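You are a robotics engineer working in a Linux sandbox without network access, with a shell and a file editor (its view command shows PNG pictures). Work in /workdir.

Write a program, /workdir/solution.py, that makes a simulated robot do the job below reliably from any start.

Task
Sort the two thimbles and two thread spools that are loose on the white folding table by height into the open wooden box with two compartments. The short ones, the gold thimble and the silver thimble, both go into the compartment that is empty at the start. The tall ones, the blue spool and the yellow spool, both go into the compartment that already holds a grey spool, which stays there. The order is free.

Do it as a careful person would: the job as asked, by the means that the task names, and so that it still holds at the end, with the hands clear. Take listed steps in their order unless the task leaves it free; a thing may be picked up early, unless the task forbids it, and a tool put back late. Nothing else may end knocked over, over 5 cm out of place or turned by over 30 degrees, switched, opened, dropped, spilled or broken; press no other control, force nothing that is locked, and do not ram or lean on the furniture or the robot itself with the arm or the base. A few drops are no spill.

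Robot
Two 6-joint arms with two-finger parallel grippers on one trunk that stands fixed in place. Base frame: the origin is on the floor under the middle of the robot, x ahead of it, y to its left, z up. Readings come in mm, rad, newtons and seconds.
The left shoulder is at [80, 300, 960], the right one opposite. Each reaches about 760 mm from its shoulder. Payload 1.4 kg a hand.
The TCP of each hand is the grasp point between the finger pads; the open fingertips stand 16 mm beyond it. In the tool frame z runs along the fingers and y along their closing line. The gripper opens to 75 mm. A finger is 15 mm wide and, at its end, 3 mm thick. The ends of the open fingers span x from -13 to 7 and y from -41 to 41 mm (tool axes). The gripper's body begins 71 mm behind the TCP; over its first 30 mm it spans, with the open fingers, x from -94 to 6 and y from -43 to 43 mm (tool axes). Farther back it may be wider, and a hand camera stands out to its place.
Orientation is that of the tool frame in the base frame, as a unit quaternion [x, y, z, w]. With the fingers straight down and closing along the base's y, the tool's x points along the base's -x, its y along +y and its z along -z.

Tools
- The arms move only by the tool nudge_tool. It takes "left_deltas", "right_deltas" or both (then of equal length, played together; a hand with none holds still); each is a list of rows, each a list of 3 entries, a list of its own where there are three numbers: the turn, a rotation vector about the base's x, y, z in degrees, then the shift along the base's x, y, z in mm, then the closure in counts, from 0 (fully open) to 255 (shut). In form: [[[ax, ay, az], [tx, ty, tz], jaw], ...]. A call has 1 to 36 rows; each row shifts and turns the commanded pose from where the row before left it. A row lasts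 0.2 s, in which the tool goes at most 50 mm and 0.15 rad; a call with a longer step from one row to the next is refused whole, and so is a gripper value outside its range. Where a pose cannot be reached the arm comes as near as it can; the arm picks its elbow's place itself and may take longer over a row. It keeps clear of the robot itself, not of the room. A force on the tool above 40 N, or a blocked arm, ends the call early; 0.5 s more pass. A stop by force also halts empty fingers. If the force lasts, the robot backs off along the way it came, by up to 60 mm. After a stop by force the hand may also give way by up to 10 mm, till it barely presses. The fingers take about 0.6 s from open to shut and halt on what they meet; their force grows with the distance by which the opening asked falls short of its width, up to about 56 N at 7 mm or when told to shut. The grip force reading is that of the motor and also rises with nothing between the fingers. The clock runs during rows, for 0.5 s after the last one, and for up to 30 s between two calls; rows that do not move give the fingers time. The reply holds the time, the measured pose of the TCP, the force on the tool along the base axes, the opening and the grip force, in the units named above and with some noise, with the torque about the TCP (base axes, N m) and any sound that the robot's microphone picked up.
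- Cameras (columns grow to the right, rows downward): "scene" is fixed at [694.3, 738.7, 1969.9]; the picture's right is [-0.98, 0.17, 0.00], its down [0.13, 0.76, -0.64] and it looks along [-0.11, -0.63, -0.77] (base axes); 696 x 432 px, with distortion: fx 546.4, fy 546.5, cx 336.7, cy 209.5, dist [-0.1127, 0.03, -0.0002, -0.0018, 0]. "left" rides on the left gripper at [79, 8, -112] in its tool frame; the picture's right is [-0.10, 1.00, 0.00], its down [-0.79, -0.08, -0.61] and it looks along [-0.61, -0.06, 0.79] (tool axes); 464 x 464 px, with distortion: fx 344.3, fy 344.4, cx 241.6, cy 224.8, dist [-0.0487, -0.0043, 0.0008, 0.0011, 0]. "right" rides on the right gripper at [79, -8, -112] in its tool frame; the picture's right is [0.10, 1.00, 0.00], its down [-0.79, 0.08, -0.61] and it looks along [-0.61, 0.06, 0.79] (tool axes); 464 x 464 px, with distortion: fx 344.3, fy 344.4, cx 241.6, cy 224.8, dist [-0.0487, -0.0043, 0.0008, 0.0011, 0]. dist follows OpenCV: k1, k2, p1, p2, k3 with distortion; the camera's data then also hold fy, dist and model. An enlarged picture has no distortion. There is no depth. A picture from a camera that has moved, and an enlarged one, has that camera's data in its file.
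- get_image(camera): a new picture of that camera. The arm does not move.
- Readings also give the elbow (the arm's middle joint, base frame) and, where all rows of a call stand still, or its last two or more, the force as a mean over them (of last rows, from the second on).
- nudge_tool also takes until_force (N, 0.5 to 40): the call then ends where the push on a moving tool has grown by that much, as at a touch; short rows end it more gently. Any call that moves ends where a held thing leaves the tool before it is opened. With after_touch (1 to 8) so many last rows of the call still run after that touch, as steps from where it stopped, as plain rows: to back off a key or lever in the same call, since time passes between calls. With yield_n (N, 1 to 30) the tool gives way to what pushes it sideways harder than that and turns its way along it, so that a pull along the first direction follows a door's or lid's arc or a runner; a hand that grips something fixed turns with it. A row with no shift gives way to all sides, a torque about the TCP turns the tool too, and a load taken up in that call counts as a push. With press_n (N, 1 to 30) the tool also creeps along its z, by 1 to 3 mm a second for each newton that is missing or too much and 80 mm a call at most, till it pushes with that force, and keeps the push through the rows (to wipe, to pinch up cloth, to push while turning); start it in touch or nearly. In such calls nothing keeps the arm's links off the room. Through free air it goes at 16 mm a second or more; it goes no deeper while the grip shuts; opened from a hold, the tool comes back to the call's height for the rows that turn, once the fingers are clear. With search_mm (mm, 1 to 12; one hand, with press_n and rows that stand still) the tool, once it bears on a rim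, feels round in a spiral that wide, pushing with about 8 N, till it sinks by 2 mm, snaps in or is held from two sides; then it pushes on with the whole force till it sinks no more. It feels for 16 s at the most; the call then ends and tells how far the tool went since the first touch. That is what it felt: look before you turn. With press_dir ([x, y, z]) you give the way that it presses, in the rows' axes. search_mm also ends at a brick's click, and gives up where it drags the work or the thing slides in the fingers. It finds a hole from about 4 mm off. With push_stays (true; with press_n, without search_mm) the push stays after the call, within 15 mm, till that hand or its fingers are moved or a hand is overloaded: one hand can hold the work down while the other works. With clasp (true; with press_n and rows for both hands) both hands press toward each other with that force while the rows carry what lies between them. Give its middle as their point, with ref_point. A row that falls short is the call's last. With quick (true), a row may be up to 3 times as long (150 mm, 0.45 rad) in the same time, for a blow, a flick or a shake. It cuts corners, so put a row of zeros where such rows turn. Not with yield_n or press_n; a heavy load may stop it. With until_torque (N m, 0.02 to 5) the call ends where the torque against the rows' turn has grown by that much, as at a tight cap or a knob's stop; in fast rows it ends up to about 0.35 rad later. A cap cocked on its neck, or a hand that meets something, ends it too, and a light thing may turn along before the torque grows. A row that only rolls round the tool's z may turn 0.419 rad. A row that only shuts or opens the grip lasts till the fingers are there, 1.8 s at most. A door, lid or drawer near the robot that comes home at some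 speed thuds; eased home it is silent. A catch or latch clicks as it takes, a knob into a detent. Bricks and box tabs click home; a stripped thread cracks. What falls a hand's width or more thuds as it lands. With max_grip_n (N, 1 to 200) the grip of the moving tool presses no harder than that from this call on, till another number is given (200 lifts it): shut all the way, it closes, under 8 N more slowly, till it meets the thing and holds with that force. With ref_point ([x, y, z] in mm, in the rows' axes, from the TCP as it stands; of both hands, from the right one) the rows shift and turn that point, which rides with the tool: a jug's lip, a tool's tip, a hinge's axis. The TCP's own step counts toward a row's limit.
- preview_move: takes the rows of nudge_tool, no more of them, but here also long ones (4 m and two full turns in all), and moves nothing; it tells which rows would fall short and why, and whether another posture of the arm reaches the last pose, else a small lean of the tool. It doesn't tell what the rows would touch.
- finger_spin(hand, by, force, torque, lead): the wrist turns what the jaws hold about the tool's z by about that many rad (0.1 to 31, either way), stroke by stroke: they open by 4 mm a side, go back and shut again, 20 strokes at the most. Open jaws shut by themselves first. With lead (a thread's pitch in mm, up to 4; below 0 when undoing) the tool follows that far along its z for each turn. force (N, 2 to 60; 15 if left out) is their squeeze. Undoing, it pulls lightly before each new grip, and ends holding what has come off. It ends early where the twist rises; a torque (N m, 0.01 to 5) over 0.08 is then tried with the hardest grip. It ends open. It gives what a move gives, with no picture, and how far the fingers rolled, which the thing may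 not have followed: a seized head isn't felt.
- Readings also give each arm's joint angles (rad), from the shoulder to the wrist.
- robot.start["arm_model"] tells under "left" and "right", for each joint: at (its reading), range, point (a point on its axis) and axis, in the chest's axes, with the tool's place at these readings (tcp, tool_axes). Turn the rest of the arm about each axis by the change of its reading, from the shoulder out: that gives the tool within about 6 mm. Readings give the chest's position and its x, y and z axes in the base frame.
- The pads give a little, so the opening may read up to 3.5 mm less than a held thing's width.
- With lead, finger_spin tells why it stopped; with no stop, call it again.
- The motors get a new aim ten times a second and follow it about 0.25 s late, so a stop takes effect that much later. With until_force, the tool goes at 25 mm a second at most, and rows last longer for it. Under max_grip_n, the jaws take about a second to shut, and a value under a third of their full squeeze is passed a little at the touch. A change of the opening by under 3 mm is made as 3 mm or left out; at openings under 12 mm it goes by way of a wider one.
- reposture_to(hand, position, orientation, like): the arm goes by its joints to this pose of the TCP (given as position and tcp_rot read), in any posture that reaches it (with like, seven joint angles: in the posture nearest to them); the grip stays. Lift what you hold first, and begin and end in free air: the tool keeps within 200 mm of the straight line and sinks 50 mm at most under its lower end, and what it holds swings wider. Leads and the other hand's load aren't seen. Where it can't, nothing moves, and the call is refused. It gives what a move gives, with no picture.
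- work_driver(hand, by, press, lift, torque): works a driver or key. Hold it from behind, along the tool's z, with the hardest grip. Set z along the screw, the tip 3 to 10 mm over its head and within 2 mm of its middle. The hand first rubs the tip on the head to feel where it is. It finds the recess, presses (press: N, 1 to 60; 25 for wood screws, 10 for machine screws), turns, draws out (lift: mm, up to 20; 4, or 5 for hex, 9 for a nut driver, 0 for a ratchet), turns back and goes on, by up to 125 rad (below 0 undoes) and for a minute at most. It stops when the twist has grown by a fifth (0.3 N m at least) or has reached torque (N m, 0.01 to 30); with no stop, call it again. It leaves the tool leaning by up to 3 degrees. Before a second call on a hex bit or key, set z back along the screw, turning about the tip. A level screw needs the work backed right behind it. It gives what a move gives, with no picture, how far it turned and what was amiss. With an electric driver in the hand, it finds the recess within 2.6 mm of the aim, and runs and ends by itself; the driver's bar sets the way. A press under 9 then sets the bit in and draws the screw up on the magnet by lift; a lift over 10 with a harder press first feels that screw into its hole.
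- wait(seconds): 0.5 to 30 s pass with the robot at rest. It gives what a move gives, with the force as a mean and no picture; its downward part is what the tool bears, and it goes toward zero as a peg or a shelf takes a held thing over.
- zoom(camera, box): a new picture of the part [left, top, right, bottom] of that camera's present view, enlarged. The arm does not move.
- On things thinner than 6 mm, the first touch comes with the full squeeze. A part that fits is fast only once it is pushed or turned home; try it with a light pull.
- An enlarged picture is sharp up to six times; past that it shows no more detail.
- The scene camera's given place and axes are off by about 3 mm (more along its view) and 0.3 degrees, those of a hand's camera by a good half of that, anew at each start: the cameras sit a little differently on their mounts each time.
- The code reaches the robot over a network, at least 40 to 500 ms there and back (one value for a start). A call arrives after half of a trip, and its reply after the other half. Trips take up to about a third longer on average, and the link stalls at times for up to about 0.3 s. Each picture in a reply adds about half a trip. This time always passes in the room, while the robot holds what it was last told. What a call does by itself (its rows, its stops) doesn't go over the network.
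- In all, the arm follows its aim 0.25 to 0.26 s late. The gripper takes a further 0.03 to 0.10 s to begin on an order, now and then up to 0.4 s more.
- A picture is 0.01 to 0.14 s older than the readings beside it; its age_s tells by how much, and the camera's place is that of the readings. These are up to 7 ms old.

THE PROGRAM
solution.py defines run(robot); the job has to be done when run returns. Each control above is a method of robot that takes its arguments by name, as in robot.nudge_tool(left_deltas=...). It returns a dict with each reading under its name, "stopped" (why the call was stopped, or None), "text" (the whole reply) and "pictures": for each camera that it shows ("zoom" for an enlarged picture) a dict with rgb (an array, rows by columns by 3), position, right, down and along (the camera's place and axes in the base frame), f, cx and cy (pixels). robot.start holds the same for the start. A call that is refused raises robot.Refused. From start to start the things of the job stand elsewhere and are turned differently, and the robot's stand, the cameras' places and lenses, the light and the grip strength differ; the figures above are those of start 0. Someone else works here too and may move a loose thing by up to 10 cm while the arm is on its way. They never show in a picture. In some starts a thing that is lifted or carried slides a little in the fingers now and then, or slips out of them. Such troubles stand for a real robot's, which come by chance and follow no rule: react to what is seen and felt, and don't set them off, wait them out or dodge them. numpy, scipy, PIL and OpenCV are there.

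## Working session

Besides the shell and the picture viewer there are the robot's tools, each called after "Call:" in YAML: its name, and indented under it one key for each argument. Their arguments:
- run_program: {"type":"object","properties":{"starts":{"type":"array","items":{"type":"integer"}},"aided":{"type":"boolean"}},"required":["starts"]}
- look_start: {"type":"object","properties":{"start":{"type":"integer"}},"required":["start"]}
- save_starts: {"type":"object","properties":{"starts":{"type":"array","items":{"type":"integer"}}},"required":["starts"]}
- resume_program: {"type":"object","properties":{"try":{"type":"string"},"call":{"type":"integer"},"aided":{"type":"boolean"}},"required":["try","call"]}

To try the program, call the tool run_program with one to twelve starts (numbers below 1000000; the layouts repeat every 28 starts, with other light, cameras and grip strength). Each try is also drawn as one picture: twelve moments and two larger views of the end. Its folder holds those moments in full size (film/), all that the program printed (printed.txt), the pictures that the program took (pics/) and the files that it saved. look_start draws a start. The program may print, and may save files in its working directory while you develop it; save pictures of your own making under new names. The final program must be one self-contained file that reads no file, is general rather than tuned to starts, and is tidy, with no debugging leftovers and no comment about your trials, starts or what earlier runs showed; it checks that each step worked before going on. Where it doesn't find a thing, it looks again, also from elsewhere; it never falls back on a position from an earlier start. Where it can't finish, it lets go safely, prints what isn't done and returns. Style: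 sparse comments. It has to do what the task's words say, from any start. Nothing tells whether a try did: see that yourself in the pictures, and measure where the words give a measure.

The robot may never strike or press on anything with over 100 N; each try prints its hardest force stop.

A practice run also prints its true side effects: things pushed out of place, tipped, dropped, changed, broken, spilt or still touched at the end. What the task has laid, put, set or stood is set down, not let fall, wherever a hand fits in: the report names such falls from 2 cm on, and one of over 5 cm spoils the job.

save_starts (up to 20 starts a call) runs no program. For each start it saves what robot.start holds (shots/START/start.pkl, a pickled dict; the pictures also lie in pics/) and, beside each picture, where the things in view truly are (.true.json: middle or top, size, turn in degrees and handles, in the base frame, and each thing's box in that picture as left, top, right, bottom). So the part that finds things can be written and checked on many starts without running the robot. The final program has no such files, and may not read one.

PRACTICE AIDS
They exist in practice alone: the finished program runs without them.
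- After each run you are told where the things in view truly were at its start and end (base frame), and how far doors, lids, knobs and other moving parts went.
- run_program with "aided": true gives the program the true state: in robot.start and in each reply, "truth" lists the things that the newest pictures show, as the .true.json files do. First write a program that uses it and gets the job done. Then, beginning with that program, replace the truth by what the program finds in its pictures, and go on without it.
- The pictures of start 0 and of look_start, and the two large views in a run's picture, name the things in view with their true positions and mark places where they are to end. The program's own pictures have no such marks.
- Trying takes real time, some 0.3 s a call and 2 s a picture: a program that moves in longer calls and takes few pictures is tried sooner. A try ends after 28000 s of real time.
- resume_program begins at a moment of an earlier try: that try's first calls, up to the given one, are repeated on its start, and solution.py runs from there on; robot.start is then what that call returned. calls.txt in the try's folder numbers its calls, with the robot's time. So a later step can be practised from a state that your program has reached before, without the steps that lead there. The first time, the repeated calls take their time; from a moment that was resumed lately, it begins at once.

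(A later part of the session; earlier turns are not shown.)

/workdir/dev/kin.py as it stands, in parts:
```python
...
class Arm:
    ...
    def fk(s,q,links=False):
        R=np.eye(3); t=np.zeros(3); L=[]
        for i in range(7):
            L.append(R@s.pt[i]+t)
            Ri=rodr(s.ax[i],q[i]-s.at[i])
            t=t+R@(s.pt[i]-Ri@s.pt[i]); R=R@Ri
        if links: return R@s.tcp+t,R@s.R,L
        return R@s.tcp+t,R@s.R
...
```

```bash
cd /workdir; ls -R runs/003_start3; cat runs/003_start3/calls.txt; cut -c1-400 runs/003_start3/printed.txt
```

```text
runs/003_start3:
calls.txt
film
film.png
log.pkl
pics
printed.txt
solution.py

runs/003_start3/film:
00_0s.png
01_0s.png
02_5s.png
03_5s.png
04_11s.png
05_11s.png
06_17s.png
07_17s.png
08_21s.png
09_21s.png
10_21s.png
11_21s.png

runs/003_start3/pics:
000_left.json
000_left.png
000_right.json
000_right.png
000_scene.json
000_scene.png
001_zoom.json
001_zoom.png
002_zoom.json
002_zoom.png
003_zoom.json
003_zoom.png
008_zoom.json
008_zoom.png
010_zoom.json
010_zoom.png
013_zoom.json
013_zoom.png
015_zoom.json
015_zoom.png
021_zoom.json
021_zoom.png
022_scene.json
022_scene.png
1 0.1 s zoom
2 0.1 s zoom
3 0.2 s zoom
4 1.8 s nudge_tool
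5 2.9 s nudge_tool
6 5.3 s nudge_tool
7 5.3 s zoom
8 7.5 s nudge_tool
9 7.6 s zoom
10 11.3 s nudge_tool
11 11.4 s zoom
12 13.4 s nudge_tool
13 13.4 s zoom
14 15.6 s nudge_tool
15 17.2 s nudge_tool
16 18.7 s nudge_tool
17 20.5 s nudge_tool
18 20.5 s zoom
19 20.6 s get_image
20 20.7 s preview_move
1.64 times; it has an f, cx and cy of its own
{'position': array([ 594.3, -655.7, 1567.4]), 'right': array([1.  , 0.06, 0.  ]), 'down': array([ 0.04, -0.62, -0.78]), 'along': array([-0.05,  0.78, -0.62]), 'f': 893.7, 'cx': 116.0, 'cy': 149.2, 'age_s': 0.134, 'rgb': (434, 696, 3)}
go left cmd [ 400.  300. 1050.] err [ 10.1   0.  -41.7] [-0.   -3.1   0.01] F [-2.9, 0.6, -3.4] w 75.0 0.1 t 1.8 None []
t: 1.8
left_position: [410.1, 300.0, 1008.3]
left_tcp_rot: [0.0, 0.999, -0.004, 0.031]
left_ft_force: [-2.9, 0.6, -3.4]
left_wrist_torque: [0.0, -0.38, -0.03]
left_grip_width: 75.0
left_grip_force: 0.1
left_joint angles: [-0.003, 0.438, 0.0, 1.166, 1.473, 1.562, -0.003]
left_elbow: [191.9, 300.1, 1199.0]
left hand out of reach, approached as far as the arm can: row 5 (row 5: joint 4 at its end (1 is at the shoulder); short by 12.0 mm and 0.0 rad)
right_position: [397.4, -297.5, 884.0]
right_tcp_rot: [-0.005, 1.0, 0.003, 0.001]
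right_ft_force: [-0.7, 0.4, 0.8]
right_wrist_torque: [0.03, 0.02, -0.05]
right_grip_width: 75.0
right_grip_force: 0.1
right_joint angles: [0.005, 0.468, 0.0, 1.63, 1.042, 1.566, -0.005]
right_elbow: [199.0, -299.1, 1196.0]
left joints allow a turn about the tool's z of: [2.094, -2.094]
chest position: [-0.1, -0.0, 960.0]
chest axes: [[1.0, 0.0, 0.0], [0.0, 1.0, 0.0], [0.0, 0.0, 1.0]]
go left cmd [ 520.   60. 1100.] err [-75.9 174.3 -76.3] [-1.56  9.67 -0.39] F [-6.8, 1.6, -4.7] w 75.0 0.1 t 2.9 None []
go left cmd [ 520.   60. 1100.] err [-90.1 175.5 -80. ] [-1.   11.75 -7.6 ] F [4.0, -0.4, 2.5] w 75.0 0.1 t 5.3 None []
go left cmd [ 520.   60. 1100.] err [-90.2 176.3 -80.1] [-1.05 11.77 -7.5 ] F [3.2, -0.2, 0.4] w 0.0 38.2 t 7.5 None []
go left cmd [ 520.   60. 1100.] err [-89.9 175.8 -79.9] [8.25 7.45 8.36] F [3.8, -1.2, 2.3] w 0.0 38.2 t 11.3 None []
go left cmd [ 520.   60. 1100.] err [-89.9 176.1 -80. ] [8.31 7.11 8.38] F [2.5, 0.0, 0.5] w 75.0 0.1 t 13.4 None []
go left cmd [ 520.   60. 1100.] err [-79.1 172.5 -77.5] [  7.02  -9.89 -13.5 ] F [-6.6, 1.7, -4.6] w 75.0 0.0 t 15.6 None []
go left cmd [ 560.  100. 1050.] err [-90.6 176.5 -81.8] [11.24 -6.75 -9.39] F [4.7, -1.4, 1.3] w 75.0 0.1 t 17.2 None []
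go left cmd [ 600.  100. 1000.] err [-90.6 175.7 -81.7] [13.95 -7.98 -5.05] F [2.3, -1.3, 0.3] w 75.0 0.0 t 18.7 None []
go left cmd [540. 105. 920.] err [-78.3 176.4 -60.7] [ 12.51 -11.11  -6.43] F [1.0, -1.3, 7.4] w 74.8 0.1 t 20.5 None []
{'position': array([343.3, 332.9, 906.4]), 'right': array([0.48, 0.81, 0.33]), 'down': array([ 0.11, -0.43,  0.9 ]), 'along': array([ 0.87, -0.39, -0.3 ]), 'f': 679.8, 'cx': 251.7, 'cy': 217.6, 'age_s': 0.125, 'rgb': (464, 464, 3)}
[{'name': 'thimble', 'centre': [638.0, 264.0, 851.0], 'size': [19.0, 19.0, 22.0], 'yaw': 79.0, 'tilt': 0, 'foot_top_z': [840.0, 862.0]}, {'name': 'thread spool', 'centre': [575.0, -30.0, 862.0], 'size': [31.0, 29.0, 44.0], 'yaw': 68.0, 'tilt': 0, 'foot_top_z': [840.0, 884.0]}, {'name': 'thimble', 'centre': [609.0, 82.0, 851.0], 'size': [19.0, 19.0, 22.0], 'yaw': -91.0, 'tilt': 0, 'foot_top_z': [84
taken
left hand would fall short: row 1 (row 1: the arm is stretched; short by 56.0 mm and 0.0 rad; no clear posture reaches the last pose from here)
```

View /workdir/runs/003_start3/film.png

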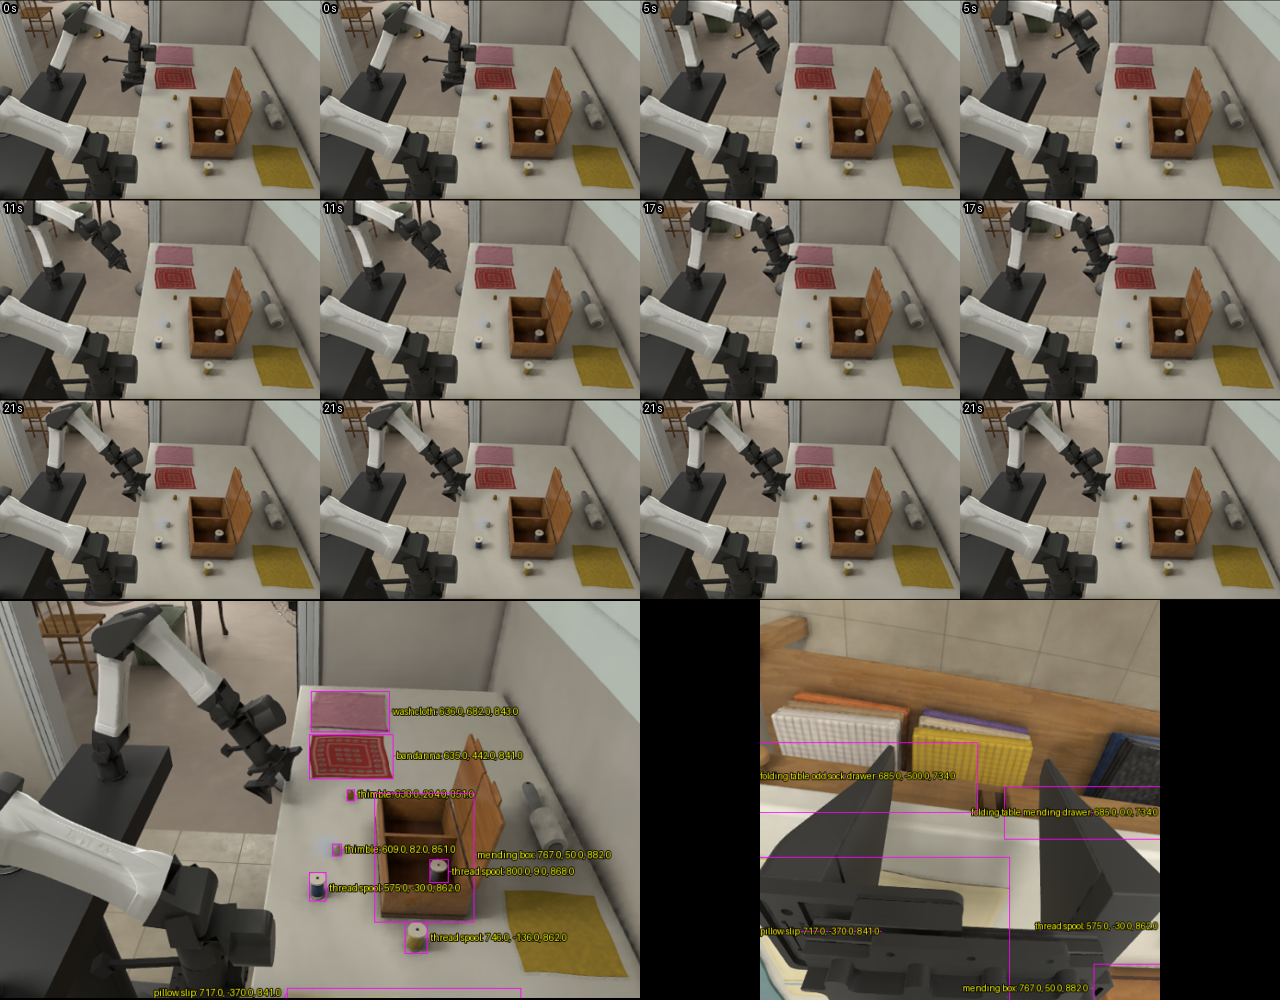

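```bash
cd /workdir; cat > dev/mont.py <<'E'
import sys
from PIL import Image, ImageDraw
out=sys.argv[1]; nc=int(sys.argv[2]); fs=sys.argv[3:]
ims=[Image.open(f).convert('RGB') for f in fs]
w=max(i.width for i in ims);h=max(i.height for i in ims)
W=Image.new('RGB',(w*nc,h*((len(ims)+nc-1)//nc)))
for k,(i,f) in enumerate(zip(ims,fs)):
    ImageDraw.Draw(i).text((3,3),'/'.join(f.split('/')[-3::2]),fill=(255,0,255)); W.paste(i,(w*(k%nc),h*(k//nc)))
W.save(out)
E
P=runs/003_start3/pics; python3 dev/mont.py m0.png 2 $P/001_zoom.png $P/002_zoom.png $P/003_zoom.png $P/021_zoom.png; cat $P/00[123]_zoom.json
```

```text
{"position": [594.3, -655.7, 1567.4], "right": [0.9983, 0.0591, 0.0], "down": [0.0367, -0.6199, -0.7838], "along": [-0.0463, 0.7824, -0.621], "f": 893.7, "cx": 116.0, "cy": 149.2, "age_s": 0.134}{"position": [594.3, -655.7, 1567.4], "right": [0.9983, 0.0591, 0.0], "down": [0.0367, -0.6199, -0.7838], "along": [-0.0463, 0.7824, -0.621], "f": 2453.6, "cx": 210.5, "cy": -33.8, "age_s": 0.137}{"position": [594.3, -655.7, 1567.4], "right": [0.9983, 0.0591, 0.0], "down": [0.0367, -0.6199, -0.7838], "along": [-0.0463, 0.7824, -0.621], "f": 2207.2, "cx": 305.4, "cy": -171.9, "age_s": 0.117}
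```

View /workdir/m0.png

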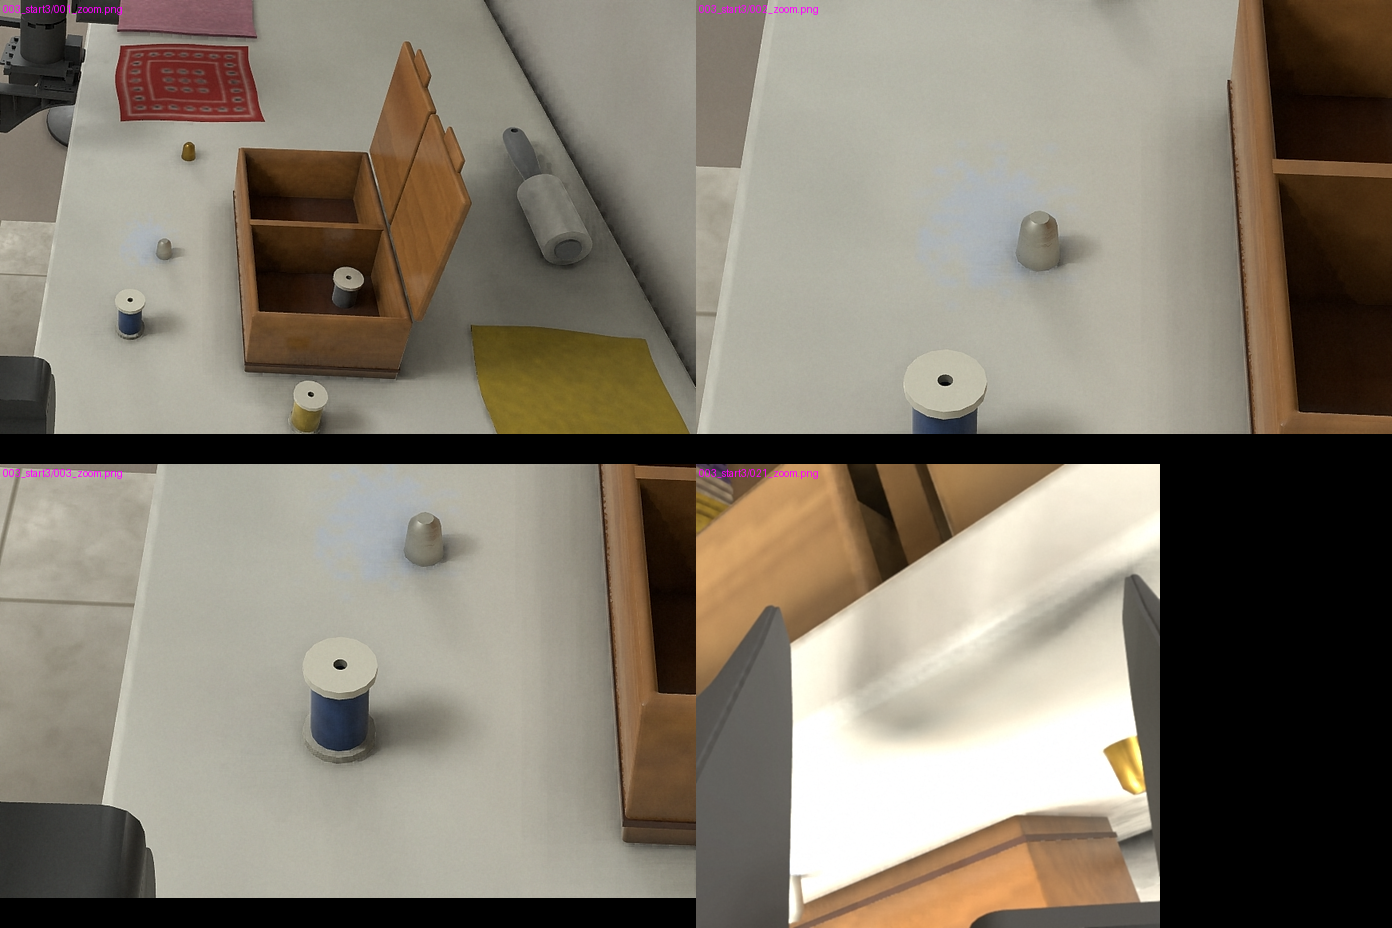

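```bash
cd /workdir/dev; cat > t2.py <<'E'
from kin import *
np.set_printoptions(precision=2,suppress=True,linewidth=160)
L=pickle.load(open('../runs/003_start3/log.pkl','rb'))
A=Arm(L[0][1]['arm_model']['left'],L[0][1]['chest position'])
for tag,r in L:
    if 'left_position' in r:
        p,R=A.fk(r['left_joint angles'])
        print(tag,p-r['left_position'],np.degrees(Rot.from_matrix(R@Rot.from_quat(r['left_tcp_rot']).as_matrix().T).as_rotvec()),r['left_joint angles'],[l for l in r['text'].split('\n') if 'reach' in l])
    else: print(tag,r.keys())
for s in range(0,40,5):
    d=pickle.load(open(f'../shots/{s}/start.pkl','rb'))
    for side in('left','right'):
        A=Arm(d['arm_model'][side],d['chest position'])
        p,R,Ls=A.fk(np.array([0,0,0,0,0,np.pi/2,0]),True)
        print(s,side,p,np.array(Ls)[[0,1,3,4,5,6]].ravel(),R.ravel())
E
python3 t2.py
```

```text
start [-0.01  0.02 -0.12] [-0.04 -0.03 -0.  ] [-0.005, 0.466, 0.0, 1.63, 1.037, 1.562, -0.005] []
box dict_keys(['stopped', 'text', '1.64 times; it has an f, cx and cy of its own', 'truth', 'pictures'])
thimble dict_keys(['stopped', 'text', '4.49 times; it has an f, cx and cy of its own', 'truth', 'pictures'])
spool dict_keys(['stopped', 'text', '4.04 times; it has an f, cx and cy of its own', 'truth', 'pictures'])
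go [ 0.17 -0.31 -0.  ] [-0.03 -0.14 -0.02] [-0.003, 0.438, 0.0, 1.166, 1.473, 1.562, -0.003] ['left hand out of reach, approached as far as the arm can: row 5 (row 5: joint 4 at its end (1 is at the shoulder); short by 12.0 mm and 0.0 rad)']
go [-0.46  0.25 -0.2 ] [0.07 0.16 0.  ] [0.152, 0.511, 0.0, 0.988, 1.463, 1.571, 0.15] ['left hand out of reach, approached as far as the arm can: row 3 (row 3: joint 4 at its end (1 is at the shoulder); short by 10.0 mm and 0.0 rad)']
go [-0.21 -0.02 -0.62] [ 0.04  0.18 -0.01] [-0.056, -0.052, 0.0, 1.904, 0.599, 1.136, 0.386] []
side dict_keys(['stopped', 'text', '2.56 times; it has an f, cx and cy of its own', 'truth', 'pictures'])
go [-0.05 -0.15 -0.33] [-0.06  0.14 -0.05] [-0.059, -0.052, 0.0, 1.904, 0.599, 1.133, 0.386] []
side_shut dict_keys(['stopped', 'text', '2.56 times; it has an f, cx and cy of its own', 'truth', 'pictures'])
go [-0.04  0.13 -0.04] [0.03 0.09 0.09] [0.326, -0.183, 0.0, 2.059, 0.463, 1.723, -0.848] []
top_shut dict_keys(['stopped', 'text', '2.56 times; it has an f, cx and cy of its own', 'truth', 'pictures'])
go [-0.    0.11 -0.  ] [ 0.02  0.01 -0.02] [0.326, -0.188, 0.0, 2.068, 0.452, 1.724, -0.852] []
top dict_keys(['stopped', 'text', '2.56 times; it has an f, cx and cy of its own', 'truth', 'pictures'])
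go [ 0.01 -0.01 -0.26] [-0.    0.06 -0.13] [0.274, 0.51, 0.0, 1.012, 1.468, 1.717, -0.325] ['left hand out of reach, approached as far as the arm can: row 8 (row 8: joint 4 at its end (1 is at the shoulder); short by 1.0 mm and 0.052 rad)']
go [-0.08  0.07  0.19] [-0.01 -0.05  0.03] [0.126, 0.281, 0.0, 1.576, 0.852, 1.628, -0.44] []
go [-0.36 -0.19 -0.26] [ 0.04  0.16 -0.02] [0.082, 0.222, 0.0, 1.993, 0.154, 1.532, -0.443] []
go [-0.56 -0.37 -0.31] [-0.03  0.06 -0.02] [0.098, 0.22, 0.0, 2.206, 0.047, 1.58, -0.443] []
z dict_keys(['stopped', 'text', '1.97 times; it has an f, cx and cy of its own', 'truth', 'pictures'])
img dict_keys(['stopped', 'text', 'taken', 'truth', 'pictures'])
0 left [  64.11  299.74 1709.45] [  60.    299.8   919.2    80.    299.73  960.1    80.05  299.82 1224.14   20.12  299.77 1469.15  -19.4   299.83 1543.15   20.19  299.8  1578.45] [ 1. -0.  0.  0.  1. -0. -0.  0.  1.]
0 right [  64.07 -300.27 1709.39] [  60.   -300.2   919.2    80.   -300.21  960.1    80.04 -300.19 1224.09   20.01 -300.22 1469.08  -19.45 -300.25 1543.15   20.02 -300.24 1578.38] [ 1.  0.  0. -0.  1. -0. -0.  0.  1.]
5 left [  64.08  299.99 1709.17] [  60.    300.    918.9    80.    300.01  959.8    79.98  299.95 1223.8    20.01  299.99 1468.89  -19.41  300.01 1542.9    20.08  299.97 1578.19] [ 1. -0.  0.  0.  1. -0. -0.  0.  1.]
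5 right [  64.04 -300.03 1709.09] [  60.   -300.    918.9    80.   -299.99  959.8    80.03 -299.97 1223.84   20.05 -299.94 1468.82  -19.47 -300.04 1542.84   20.01 -300.06 1578.13] [ 1. -0. -0.  0.  1. -0.  0.  0.  1.]
10 left [  63.98  300.1  1709.36] [  59.9   300.1   919.1    79.9   300.09  960.     79.88  300.06 1223.99   19.91  300.05 1469.05  -19.58  300.13 1543.03   19.97  300.11 1578.36] [ 1. -0.  0.  0.  1. -0. -0.  0.  1.]
10 right [  63.85 -299.88 1709.27] [  59.9  -299.9   919.1    79.9  -299.91  960.     79.9  -299.9  1223.95   19.87 -299.86 1468.99  -19.56 -299.9  1542.9    19.9  -299.87 1578.2 ] [ 1. -0.  0.  0.  1.  0. -0. -0.  1.]
15 left [  64.06  300.16 1709.31] [  60.1   300.1   919.1    80.1   300.11  960.     80.11  300.05 1223.99   20.09  300.06 1468.96  -19.38  300.17 1542.96   20.06  300.16 1578.26] [ 1.  0.  0. -0.  1.  0.  0. -0.  1.]
15 right [  64.12 -299.86 1709.19] [  60.1  -299.9   919.1    80.1  -299.89  960.     80.16 -299.84 1223.99   20.16 -299.85 1468.92  -19.41 -299.82 1542.94   20.1  -299.83 1578.22] [ 1.  0. -0. -0.  1.  0.  0. -0.  1.]
20 left [  64.09  300.14 1709.46] [  60.    300.1   919.2    80.    300.06  960.1    80.02  300.04 1224.14   20.05  300.08 1469.13  -19.46  300.1  1543.2    20.06  300.1  1578.45] [ 1.  0.  0. -0.  1.  0. -0. -0.  1.]
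20 right [  63.95 -299.95 1709.33] [  60.   -299.9   919.2    80.   -299.9   960.1    79.99 -299.93 1224.05   19.92 -299.88 1469.05  -19.59 -299.89 1543.09   19.95 -299.95 1578.35] [ 1. -0. -0.  0.  1. -0.  0.  0.  1.]
25 left [  63.83  300.11 1709.06] [  59.9   300.1   918.9    79.9   300.11  959.8    79.91  300.08 1223.79   19.84  300.03 1468.73  -19.69  300.06 1542.79   19.83  300.1  1578.04] [ 1. -0. -0.  0.  1.  0.  0. -0.  1.]
25 right [  63.99 -299.86 1709.06] [  59.9  -299.9   918.9    79.9  -299.92  959.8    79.95 -299.86 1223.79   19.96 -299.92 1468.76  -19.49 -299.97 1542.74   19.98 -299.9  1578.06] [ 1. -0. -0.  0.  1.  0. -0. -0.  1.]
30 left [  64.07  299.78 1709.18] [  60.    299.8   919.     80.    299.79  959.9    80.02  299.72 1223.89   20.01  299.71 1468.9   -19.5   299.79 1542.91   20.08  299.74 1578.2 ] [ 1. -0.  0.  0.  1. -0. -0.  0.  1.]
30 right [  63.99 -300.19 1709.12] [  60.   -300.2   919.     80.   -300.17  959.9    80.04 -300.17 1223.89   20.02 -300.15 1468.87  -19.44 -300.18 1542.81   20.06 -300.22 1578.18] [ 1.  0.  0. -0.  1. -0. -0.  0.  1.]
35 left [  63.96  300.08 1709.33] [  60.    300.1   919.1    80.    300.11  960.     80.01  300.04 1223.99   19.96  300.06 1469.    -19.56  300.06 1542.96   19.96  300.04 1578.31] [ 1. -0. -0.  0.  1. -0.  0.  0.  1.]
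35 right [  63.84 -299.93 1709.35] [  60.   -299.9   919.1    80.   -299.92  960.     79.95 -299.83 1223.99   19.9  -299.84 1469.01  -19.64 -299.89 1543.06   19.87 -299.88 1578.32] [ 1. -0. -0.  0.  1.  0.  0. -0.  1.]
```

```bash
cd /workdir; cat > dev/base.py <<'E'
import numpy as np, pickle, time
from scipy.spatial.transform import Rotation as Rot
np.set_printoptions(precision=2,suppress=True,linewidth=200)
R0=np.array([[-1,0,0],[0,1,0],[0,0,-1.]])
def rv(v): return Rot.from_rotvec(np.radians(v)).as_matrix()
def rx(a): return Rot.from_rotvec([a,0,0]).as_matrix()
def ry(a): return Rot.from_rotvec([0,a,0]).as_matrix()
def rz(a): return Rot.from_rotvec([0,0,a]).as_matrix()
def ori(head,tilt,roll=0): return rv([0,0,head])@rv([0,-tilt,0])@R0@rv([0,0,roll])
BASE={'left':np.array([60,300,960.]),'right':np.array([60,-300,960.])}
UP,FORE,WR,TOOL=264.,np.array([-60,0,245.]),74.,np.array([44,0,166.3])
FL=np.linalg.norm(FORE);FA=np.arctan2(60,245)
def fk(side,q):
    R=rz(q[0]);p=BASE[side]+R@[20,0,0]
    R=R@ry(q[1]);p=p+R@[0,0,UP]
    R=R@ry(q[2]);p=p+R@FORE
    R=R@ry(q[3]);p=p+R@[0,0,WR]
    R=R@rx(q[4])@rz(q[5])
    return p+R@TOOL,R
def ik(side,p,R):
    W=p-R@TOOL-BASE[side];az=np.arctan2(W[1],W[0]);M=rz(-az)@R
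    a=np.arctan2(M[0,2],M[2,2])%(2*np.pi);b=-np.arcsin(M[1,2]);N=rx(-b)@ry(-a)@M
    r=np.hypot(W[0],W[1])-20-WR*np.sin(a);h=W[2]-WR*np.cos(a)
    c=(r*r+h*h-UP*UP-FL*FL)/(2*UP*FL)
    if c>1: return None
    e=np.arccos(c);q1=np.arctan2(r,h)-np.arctan2(FL*np.sin(e),UP+FL*np.cos(e))
    return np.array([az,q1,e+FA,a-q1-e-FA,b,np.arctan2(N[1,0],N[0,0])])
def az(side,p): return np.degrees(np.arctan2(p[1]-BASE[side][1],p[0]-60))
LOG=[]
def keep(tag,r):
    LOG.append((tag,r)); return r
def dump(): pickle.dump(LOG,open('log.pkl','wb'))
def proj(c,P):
    d=np.asarray(P,float)-c['position']; z=d@c['along']; x=d@c['right']/z; y=d@c['down']/z
    k=c.get('dist')
    if k is not None:
        r2=x*x+y*y; g=1+k[0]*r2+k[1]*r2*r2+k[4]*r2**3
        x,y=x*g+2*k[2]*x*y+k[3]*(r2+2*x*x),y*g+k[2]*(r2+2*y*y)+2*k[3]*x*y
    return np.stack([c['cx']+c['f']*x,c['cy']+c.get('fy',c['f'])*y],-1)
class H:
    def __init__(s,robot,side):
        s.r=robot;s.side=side;s.last=robot.start
        s.p,s.R=s.read();s.jaw=0
    def read(s,r=None):
        r=r or s.last
        return np.array(r[s.side+'_position']),Rot.from_quat(r[s.side+'_tcp_rot']).as_matrix()
    def go(s,p=None,R=None,jaw=None,step=30,hold=0,tag='go',line=False,**kw):
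        p=s.p if p is None else np.array(p,float);R=s.R if R is None else R
        if jaw is not None: s.jaw=jaw
        q0,q1=ik(s.side,s.p,s.R),ik(s.side,p,R)
        if q1 is None or abs(q1[3])>1.52: print('UNREACHABLE',tag,p,q1);return
        w=Rot.from_matrix(R@s.R.T).as_rotvec();d=p-s.p
        n=int(max(1,np.ceil(np.linalg.norm(d)/step),np.ceil(np.linalg.norm(w)/0.1)))
        rows=[];a,A=s.p,s.R
        for i in range(1,n+1):
            b,B=(s.p+d*i/n,Rot.from_rotvec(w*i/n).as_matrix()@s.R) if line else fk(s.side,q0+(q1-q0)*i/n)
            rows.append([list(np.degrees(Rot.from_matrix(B@A.T).as_rotvec())),list(b-a),s.jaw]);a,A=b,B
        rows+=[[[0,0,0],[0,0,0],s.jaw]]*hold
        r=s.r.nudge_tool(**{s.side+'_deltas':rows},**kw); s.last=r; r['cmd']=(s.side,p,R); keep(tag,r)
        s.p,s.R=p,R
        pp,RR=s.read();qq=ik(s.side,pp,RR)
        print(tag,s.side,'cmd',p,'err',pp-p,'dq',None if qq is None else np.degrees(qq-q1),'F',r[s.side+'_ft_force'],'w',r[s.side+'_grip_width'],r[s.side+'_grip_force'],'t',r['t'],r['stopped'],[l for l in r['text'].split('\n') if 'reach' in l])
        if r['stopped']: s.p,s.R=pp,RR
        return r
    def pic(s,tag='pic'):
        r=s.r.get_image(camera=s.side); r['pose']=s.read(); return keep(tag,r)
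def zoom_at(robot,P,mm,tag,cam=None,name='scene'):
    c=cam or robot.start['pictures']['scene']
    u=proj(c,P); h=mm*c['f']/((np.array(P)-c['position'])@c['along'])
    return keep(tag,robot.zoom(camera=name,box=[int(u[0]-h),int(u[1]-h),int(u[0]+h),int(u[1]+h)]))
E
cd dev; python3 -c "
from base import *
L=pickle.load(open('../runs/003_start3/log.pkl','rb'))
for t,r in L:
    if 'left_position' in r:
        for s in ('left','right'):
            p,R=np.array(r[s+'_position']),Rot.from_quat(r[s+'_tcp_rot']).as_matrix()
            q=ik(s,p,R);print(q,r[s+'_joint angles'],fk(s,q)[0]-p)
"; cd ..
cat dev/base.py > solution.py; cat >> solution.py <<'E'
def run(robot):
    keep('start',robot.start)
    c=robot.start['pictures']['scene']
    L=H(robot,'left');Rr=H(robot,'right')
    Rr.go([350,-480,950],ori(-30,10))
    zoom_at(robot,[790,50,930],160,'box')
    zoom_at(robot,[767,-30,900],80,'box')
    zoom_at(robot,[767,130,900],80,'box')
    L.go([420,300,1050],ori(0,30))
    P=np.array([540,60,1080.])
    v=P-[70,0,0]-c['position']; v/=np.linalg.norm(v)
    y=v; z=np.array([1,0,-0.3]); z-=y*(z@y); z/=np.linalg.norm(z); x=np.cross(y,z)
    R=np.stack([x,y,z],1)
    L.go(P,R,hold=2)
    for i in range(2):
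        p,_=L.read(); L.go(L.p+P-p,hold=1)
    def shot(tag):
        p,RR=L.read(); r=zoom_at(robot,p-75*RR[:,2],100,tag); r['pose']=(p,RR)
    shot('side')
    L.go(jaw=255,hold=4); shot('side_shut')
    L.go(R=R@rv([0,0,90]),hold=2); shot('top_shut')
    L.go(jaw=0,hold=4); shot('top')
    L.go(R=R@rv([0,0,45]),hold=2); shot('mid')
    L.go(R=R@rv([0,0,-60]),hold=2); shot('mid2')
    for p,t in (([560,100,1050],20),([600,100,1000],30),([680,110,1000],50),([700,110,970],55),([640,100,980],40),([560,105,930],20),([585,92,900],25),([540,105,960],10),([560,260,960],15),([600,262,900],25)):
        L.go(p,ori(az('left',p),t),hold=1); L.pic()
    L.go([450,300,960],ori(0,10))
    for p,t in (([450,-200,1000],20),([520,-60,940],10),([550,-45,915],25),([560,-45,1000],25),([660,-20,990],50),([640,-160,980],40),([700,-150,920],50)):
        Rr.go(p,ori(az('right',p),t),hold=1); Rr.pic()
    dump()
E
```

```text
[0.   0.47 1.63 1.04 0.01 0.  ] [-0.005, 0.466, 0.0, 1.63, 1.037, 1.562, -0.005] [0. 0. 0.]
[ 0.    0.47  1.63  1.04 -0.01 -0.01] [0.005, 0.468, 0.0, 1.63, 1.042, 1.566, -0.005] [0. 0. 0.]
[0.   0.44 1.16 1.48 0.01 0.  ] [-0.003, 0.438, 0.0, 1.166, 1.473, 1.562, -0.003] [0. 0. 0.]
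[ 0.01  0.47  1.63  1.04 -0.01 -0.  ] [0.005, 0.468, 0.0, 1.63, 1.042, 1.566, -0.005] [0. 0. 0.]
[-0.15  0.51  0.99  1.46  0.   -0.15] [0.152, 0.511, 0.0, 0.988, 1.463, 1.571, 0.15] [-0.  0.  0.]
[ 0.01  0.47  1.63  1.04 -0.01 -0.  ] [0.005, 0.468, 0.0, 1.63, 1.042, 1.566, -0.005] [0. 0. 0.]
[ 0.06 -0.05  1.91  0.6   0.44 -0.39] [-0.056, -0.052, 0.0, 1.904, 0.599, 1.136, 0.386] [-0.  0.  0.]
[ 0.01  0.47  1.63  1.04 -0.01 -0.  ] [0.005, 0.468, 0.0, 1.63, 1.042, 1.566, -0.005] [0. 0. 0.]
[ 0.06 -0.05  1.91  0.6   0.44 -0.39] [-0.059, -0.052, 0.0, 1.904, 0.599, 1.133, 0.386] [-0.  0.  0.]
[ 0.01  0.47  1.63  1.04 -0.01 -0.  ] [0.005, 0.468, 0.0, 1.63, 1.042, 1.566, -0.005] [0. 0. 0.]
[-0.33 -0.18  2.06  0.46 -0.15  0.85] [0.326, -0.183, 0.0, 2.059, 0.463, 1.723, -0.848] [-0.  0. -0.]
[ 0.01  0.47  1.63  1.04 -0.01 -0.  ] [0.005, 0.468, 0.0, 1.63, 1.042, 1.566, -0.005] [0. 0. 0.]
[-0.33 -0.19  2.07  0.45 -0.15  0.85] [0.326, -0.188, 0.0, 2.068, 0.452, 1.724, -0.852] [0. 0. 0.]
[ 0.01  0.47  1.63  1.04 -0.01 -0.  ] [0.005, 0.468, 0.0, 1.63, 1.042, 1.566, -0.005] [0. 0. 0.]
[-0.27  0.51  1.01  1.47 -0.15  0.32] [0.274, 0.51, 0.0, 1.012, 1.468, 1.717, -0.325] [-0. -0. -0.]
[ 0.01  0.47  1.63  1.04 -0.01 -0.  ] [0.005, 0.468, 0.0, 1.63, 1.042, 1.566, -0.005] [0. 0. 0.]
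[-0.13  0.28  1.58  0.85 -0.06  0.44] [0.126, 0.281, 0.0, 1.576, 0.852, 1.628, -0.44] [-0.  0. -0.]
[ 0.01  0.47  1.63  1.04 -0.01 -0.  ] [0.005, 0.468, 0.0, 1.63, 1.042, 1.566, -0.005] [0. 0. 0.]
[-0.08  0.22  2.    0.15  0.04  0.44] [0.082, 0.222, 0.0, 1.993, 0.154, 1.532, -0.443] [0. 0. 0.]
[ 0.01  0.47  1.63  1.04 -0.01 -0.  ] [0.005, 0.468, 0.0, 1.63, 1.042, 1.566, -0.005] [0. 0. 0.]
[-0.1   0.22  2.21  0.05 -0.01  0.44] [0.098, 0.22, 0.0, 2.206, 0.047, 1.58, -0.443] [-0.  0. -0.]
[ 0.01  0.47  1.63  1.04 -0.01 -0.  ] [0.005, 0.468, 0.0, 1.63, 1.042, 1.566, -0.005] [0. 0. 0.]
```

Call:
run_program:
  starts: [3]
  aided: true

```text
start 3: the program ran to its end; ended at 45 s after 44 calls; force stops 0; side effects: none; picture: runs/004_start3/film.png
truly, at the start (base frame, mm): thimble middle [638.0, 264.0, 851.0], turned 79.0 degrees; thread spool middle [575.0, -30.0, 862.0], turned 68.0 degrees; thimble middle [609.0, 82.0, 851.0], turned -91.0 degrees; thread spool middle [746.0, -136.0, 862.0], turned -147.0 degrees; bandanna middle [635.0, 442.0, 841.0], its own corners [[743.0, 347.0, 841.0], [732.0, 544.0, 841.0], [534.0, 533.0, 841.0], [545.0, 336.0, 841.0]], 100% lying open; pillow slip middle [717.0, -370.0, 841.0], its own corners [[901.0, -509.0, 841.0], [903.0, -246.0, 841.0], [541.0, -237.0, 841.0], [538.0, -500.0, 843.0]], 100% lying open; folding table clothespin drawer middle [685.0, 500.0, 734.0], slid to 0.0 (shut 0.0, open 320.0); folding table odd sock drawer middle [685.0, -500.0, 734.0], slid to 0.0 (shut 0.0, open 320.0); folding table mending drawer middle [685.0, 0.0, 734.0], slid to 0.0 (shut 0.0, open 320.0); mending box middle [767.0, 50.0, 882.0], turned -90.0 degrees
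truly, at the end (base frame, mm): thimble middle [638.0, 264.0, 851.0], turned 79.0 degrees; thread spool middle [575.0, -30.0, 862.0], turned 68.0 degrees; thread spool middle [746.0, -136.0, 862.0], turned -147.0 degrees; thread spool middle [800.0, 9.0, 868.0], turned -93.0 degrees; mending box right lid middle [852.0, -16.0, 1002.0], turned to 94.0 degrees (shut 0.0, open 94.0); mending box middle [767.0, 50.0, 882.0], turned -90.0 degrees; pillow slip middle [717.0, -370.0, 841.0], its own corners [[901.0, -509.0, 841.0], [903.0, -246.0, 841.0], [541.0, -237.0, 841.0], [538.0, -500.0, 843.0]], 100% lying open; bandanna middle [635.0, 442.0, 841.0], its own corners [[743.0, 347.0, 841.0], [732.0, 544.0, 841.0], [534.0, 533.0, 841.0], [545.0, 336.0, 841.0]], 100% lying open; mending box left lid middle [852.0, 116.0, 1002.0], turned to 94.0 degrees (shut 0.0, open 94.0); dust cloth middle [1015.0, -98.0, 841.0], its own corners [[1104.0, -191.0, 841.0], [1109.0, -14.0, 841.0], [932.0, -7.0, 844.0], [926.0, -184.0, 841.0]], 100% lying open; spray bottle middle [1038.0, -350.0, 975.0], turned -90.0 degrees; washcloth middle [636.0, 682.0, 843.0], its own corners [[747.0, 568.0, 843.0], [752.0, 786.0, 843.0], [533.0, 792.0, 843.0], [527.0, 574.0, 844.0]], 100% lying open
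truly, parts that move: folding table clothespin drawer slides from 0 (shut) to 320 (open) mm: 0 at the start, 0 to 0 on the way, 0 at the end; folding table odd sock drawer slides from 0 (shut) to 320 (open) mm: 0 at the start, 0 to 0 on the way, 0 at the end; folding table mending drawer slides from 0 (shut) to 320 (open) mm: 0 at the start, 0 to 0 on the way, 0 at the end; mending box left lid turns from 0 (shut) to 94 (open) degrees: 94 at the start, 94 to 94 on the way, 94 at the end; mending box right lid turns from 0 (shut) to 94 (open) degrees: 94 at the start, 94 to 94 on the way, 94 at the end
 75.0 0.1 t 6.9 None []
go left cmd [ 540.1   58.1 1074.3] err [-0.5  2.4  5.7] dq [ 0.31 -0.71 -0.04  0.21  0.45  0.24] F [1.2, 1.0, 2.2] w 75.0 0.0 t 7.8 None []
go left cmd [ 540.5   57.6 1074.3] err [-0.1  2.4  3.1] dq [ 0.39 -0.52  0.12  0.05  0.67  0.43] F [-1.5, 1.3, 1.4] w 75.0 0.1 t 8.8 None []
go left cmd [ 540.5   57.6 1074.3] err [-0.5  2.   3.6] dq [ 0.23 -0.56  0.22 -0.14  0.29  0.25] F [-1.2, 0.4, 2.0] w 0.0 38.7 t 10.8 None []
go left cmd [ 540.5   57.6 1074.3] err [0.6 2.9 2.1] dq [ 0.39 -0.45  0.12  0.15  0.42 -0.35] F [-3.1, 4.6, -1.1] w 0.0 37.8 t 15.1 None []
go left cmd [ 540.5   57.6 1074.3] err [0.4 2.4 2.2] dq [ 0.33 -0.44  0.15  0.05  0.37 -0.28] F [-1.0, 2.1, 0.4] w 75.0 0.1 t 17.3 None []
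go left cmd [ 540.5   57.6 1074.3] err [ 1.7 -2.6 -4. ] dq [-0.21  0.93 -0.53 -0.01 -0.29  0.27] F [1.9, -2.3, -0.6] w 75.0 0.1 t 19.9 None []
go left cmd [ 540.5   57.6 1074.3] err [ 1.  -2.9 -5.8] dq [-0.31  0.88 -0.33  0.11 -0.36  0.29] F [2.4, -1.5, 0.2] w 75.0 0.1 t 24.8 None []
UNREACHABLE go [ 560.  100. 1050.] None
UNREACHABLE go [ 600.  100. 1000.] None
UNREACHABLE go [ 680.  110. 1000.] None
go left cmd [700. 110. 970.] err [ 0.3 -2.1  6.3] dq [-0.21  0.01 -1.05  0.42 -0.26 -0.24] F [-8.1, 2.7, -2.2] w 75.0 0.0 t 29.6 None []
UNREACHABLE go [640. 100. 980.] None
UNREACHABLE go [560. 105. 930.] None
go left cmd [585.  92. 900.] err [ 1.3  2.1 -3.9] dq [ 0.25  0.4   0.07 -0.26  0.05  0.1 ] F [6.1, -1.5, -0.3] w 75.0 0.1 t 31.8 None []
UNREACHABLE go [540. 105. 960.] None
UNREACHABLE go [560. 260. 960.] None
go left cmd [600. 262. 900.] err [-0.9 -1.4 -7.5] dq [-0.22  0.75  0.16 -0.16 -0.18  0.13] F [3.5, -0.8, -0.5] w 75.0 0.1 t 34.0 None []
go left cmd [450. 300. 960.] err [ 2.9 -1.7 -2.9] dq [-0.26  0.96 -0.76  0.04 -0.02 -0.02] F [5.8, -0.8, 2.4] w 75.0 0.1 t 35.8 None []
go right cmd [ 450. -200. 1000.] err [-1.1 -0.3  0.8] dq [-0.1  -0.62  0.72 -0.46 -0.27 -0.15] F [-3.5, -2.0, -1.7] w 75.0 0.0 t 38.8 None []
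UNREACHABLE go [520. -60. 940.] None
go right cmd [550. -45. 915.] err [-0.1 -1.7  0.8] dq [-0.18 -0.68  1.13 -0.55 -0.04  0.19] F [11.6, 5.0, 2.6] w 75.0 0.1 t 41.2 None []
UNREACHABLE go [ 560.  -45. 1000.] None
UNREACHABLE go [660. -20. 990.] None
go right cmd [ 640. -160.  980.] err [-1.7  1.  -8.4] dq [ 0.23  0.91 -0.34  0.66  0.37  0.04] F [-0.5, -0.3, -2.1] w 75.0 0.0 t 43.3 None []
go right cmd [ 700. -150.  920.] err [-0.8  2.5  7.6] dq [ 0.19 -0.8   0.15  0.08 -0.11  0.1 ] F [9.0, 4.0, 2.6] w 75.0 0.0 t 44.8 None []
```

```bash
cd /workdir; P=runs/004_start3/pics; ls $P | grep png | tr '\n' ' '; head -8 runs/004_start3/printed.txt; python3 dev/mont.py m0.png 3 $(ls $P/*zoom.png)
```

```text
000_left.png 000_right.png 000_scene.png 002_zoom.png 003_zoom.png 004_zoom.png 010_zoom.png 012_zoom.png 015_zoom.png 017_zoom.png 019_zoom.png 022_zoom.png 023_left.png 024_left.png 025_left.png 027_left.png 028_left.png 029_left.png 032_left.png 033_left.png 034_left.png 036_left.png 040_right.png 041_right.png 044_right.png 045_right.png 046_right.png 048_right.png 050_right.png go right cmd [ 350. -480.  950.] err [ 0.8 -0.7 -2.1] dq [ 0.02  0.59 -0.28  0.02  0.18  0.26] F [1.2, 0.0, -1.0] w 75.0 0.1 t 2.0 None []
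go left cmd [ 420.  300. 1050.] err [ 0.1  0.6 -6. ] dq [0.11 0.85 0.11 0.21 0.08 0.21] F [3.3, 0.3, 2.0] w 75.0 0.1 t 3.9 None []
go left cmd [ 540.   60. 1080.] err [-0.1  1.9  5.7] dq [ 0.3  -0.58 -0.19  0.19  0.51  0.34] F [-0.2, 0.8, 2.2] w 75.0 0.1 t 6.9 None []
go left cmd [ 540.1   58.1 1074.3] err [-0.5  2.4  5.7] dq [ 0.31 -0.71 -0.04  0.21  0.45  0.24] F [1.2, 1.0, 2.2] w 75.0 0.0 t 7.8 None []
go left cmd [ 540.5   57.6 1074.3] err [-0.1  2.4  3.1] dq [ 0.39 -0.52  0.12  0.05  0.67  0.43] F [-1.5, 1.3, 1.4] w 75.0 0.1 t 8.8 None []
go left cmd [ 540.5   57.6 1074.3] err [-0.5  2.   3.6] dq [ 0.23 -0.56  0.22 -0.14  0.29  0.25] F [-1.2, 0.4, 2.0] w 0.0 38.7 t 10.8 None []
go left cmd [ 540.5   57.6 1074.3] err [0.6 2.9 2.1] dq [ 0.39 -0.45  0.12  0.15  0.42 -0.35] F [-3.1, 4.6, -1.1] w 0.0 37.8 t 15.1 None []
go left cmd [ 540.5   57.6 1074.3] err [0.4 2.4 2.2] dq [ 0.33 -0.44  0.15  0.05  0.37 -0.28] F [-1.0, 2.1, 0.4] w 75.0 0.1 t 17.3 None []
```

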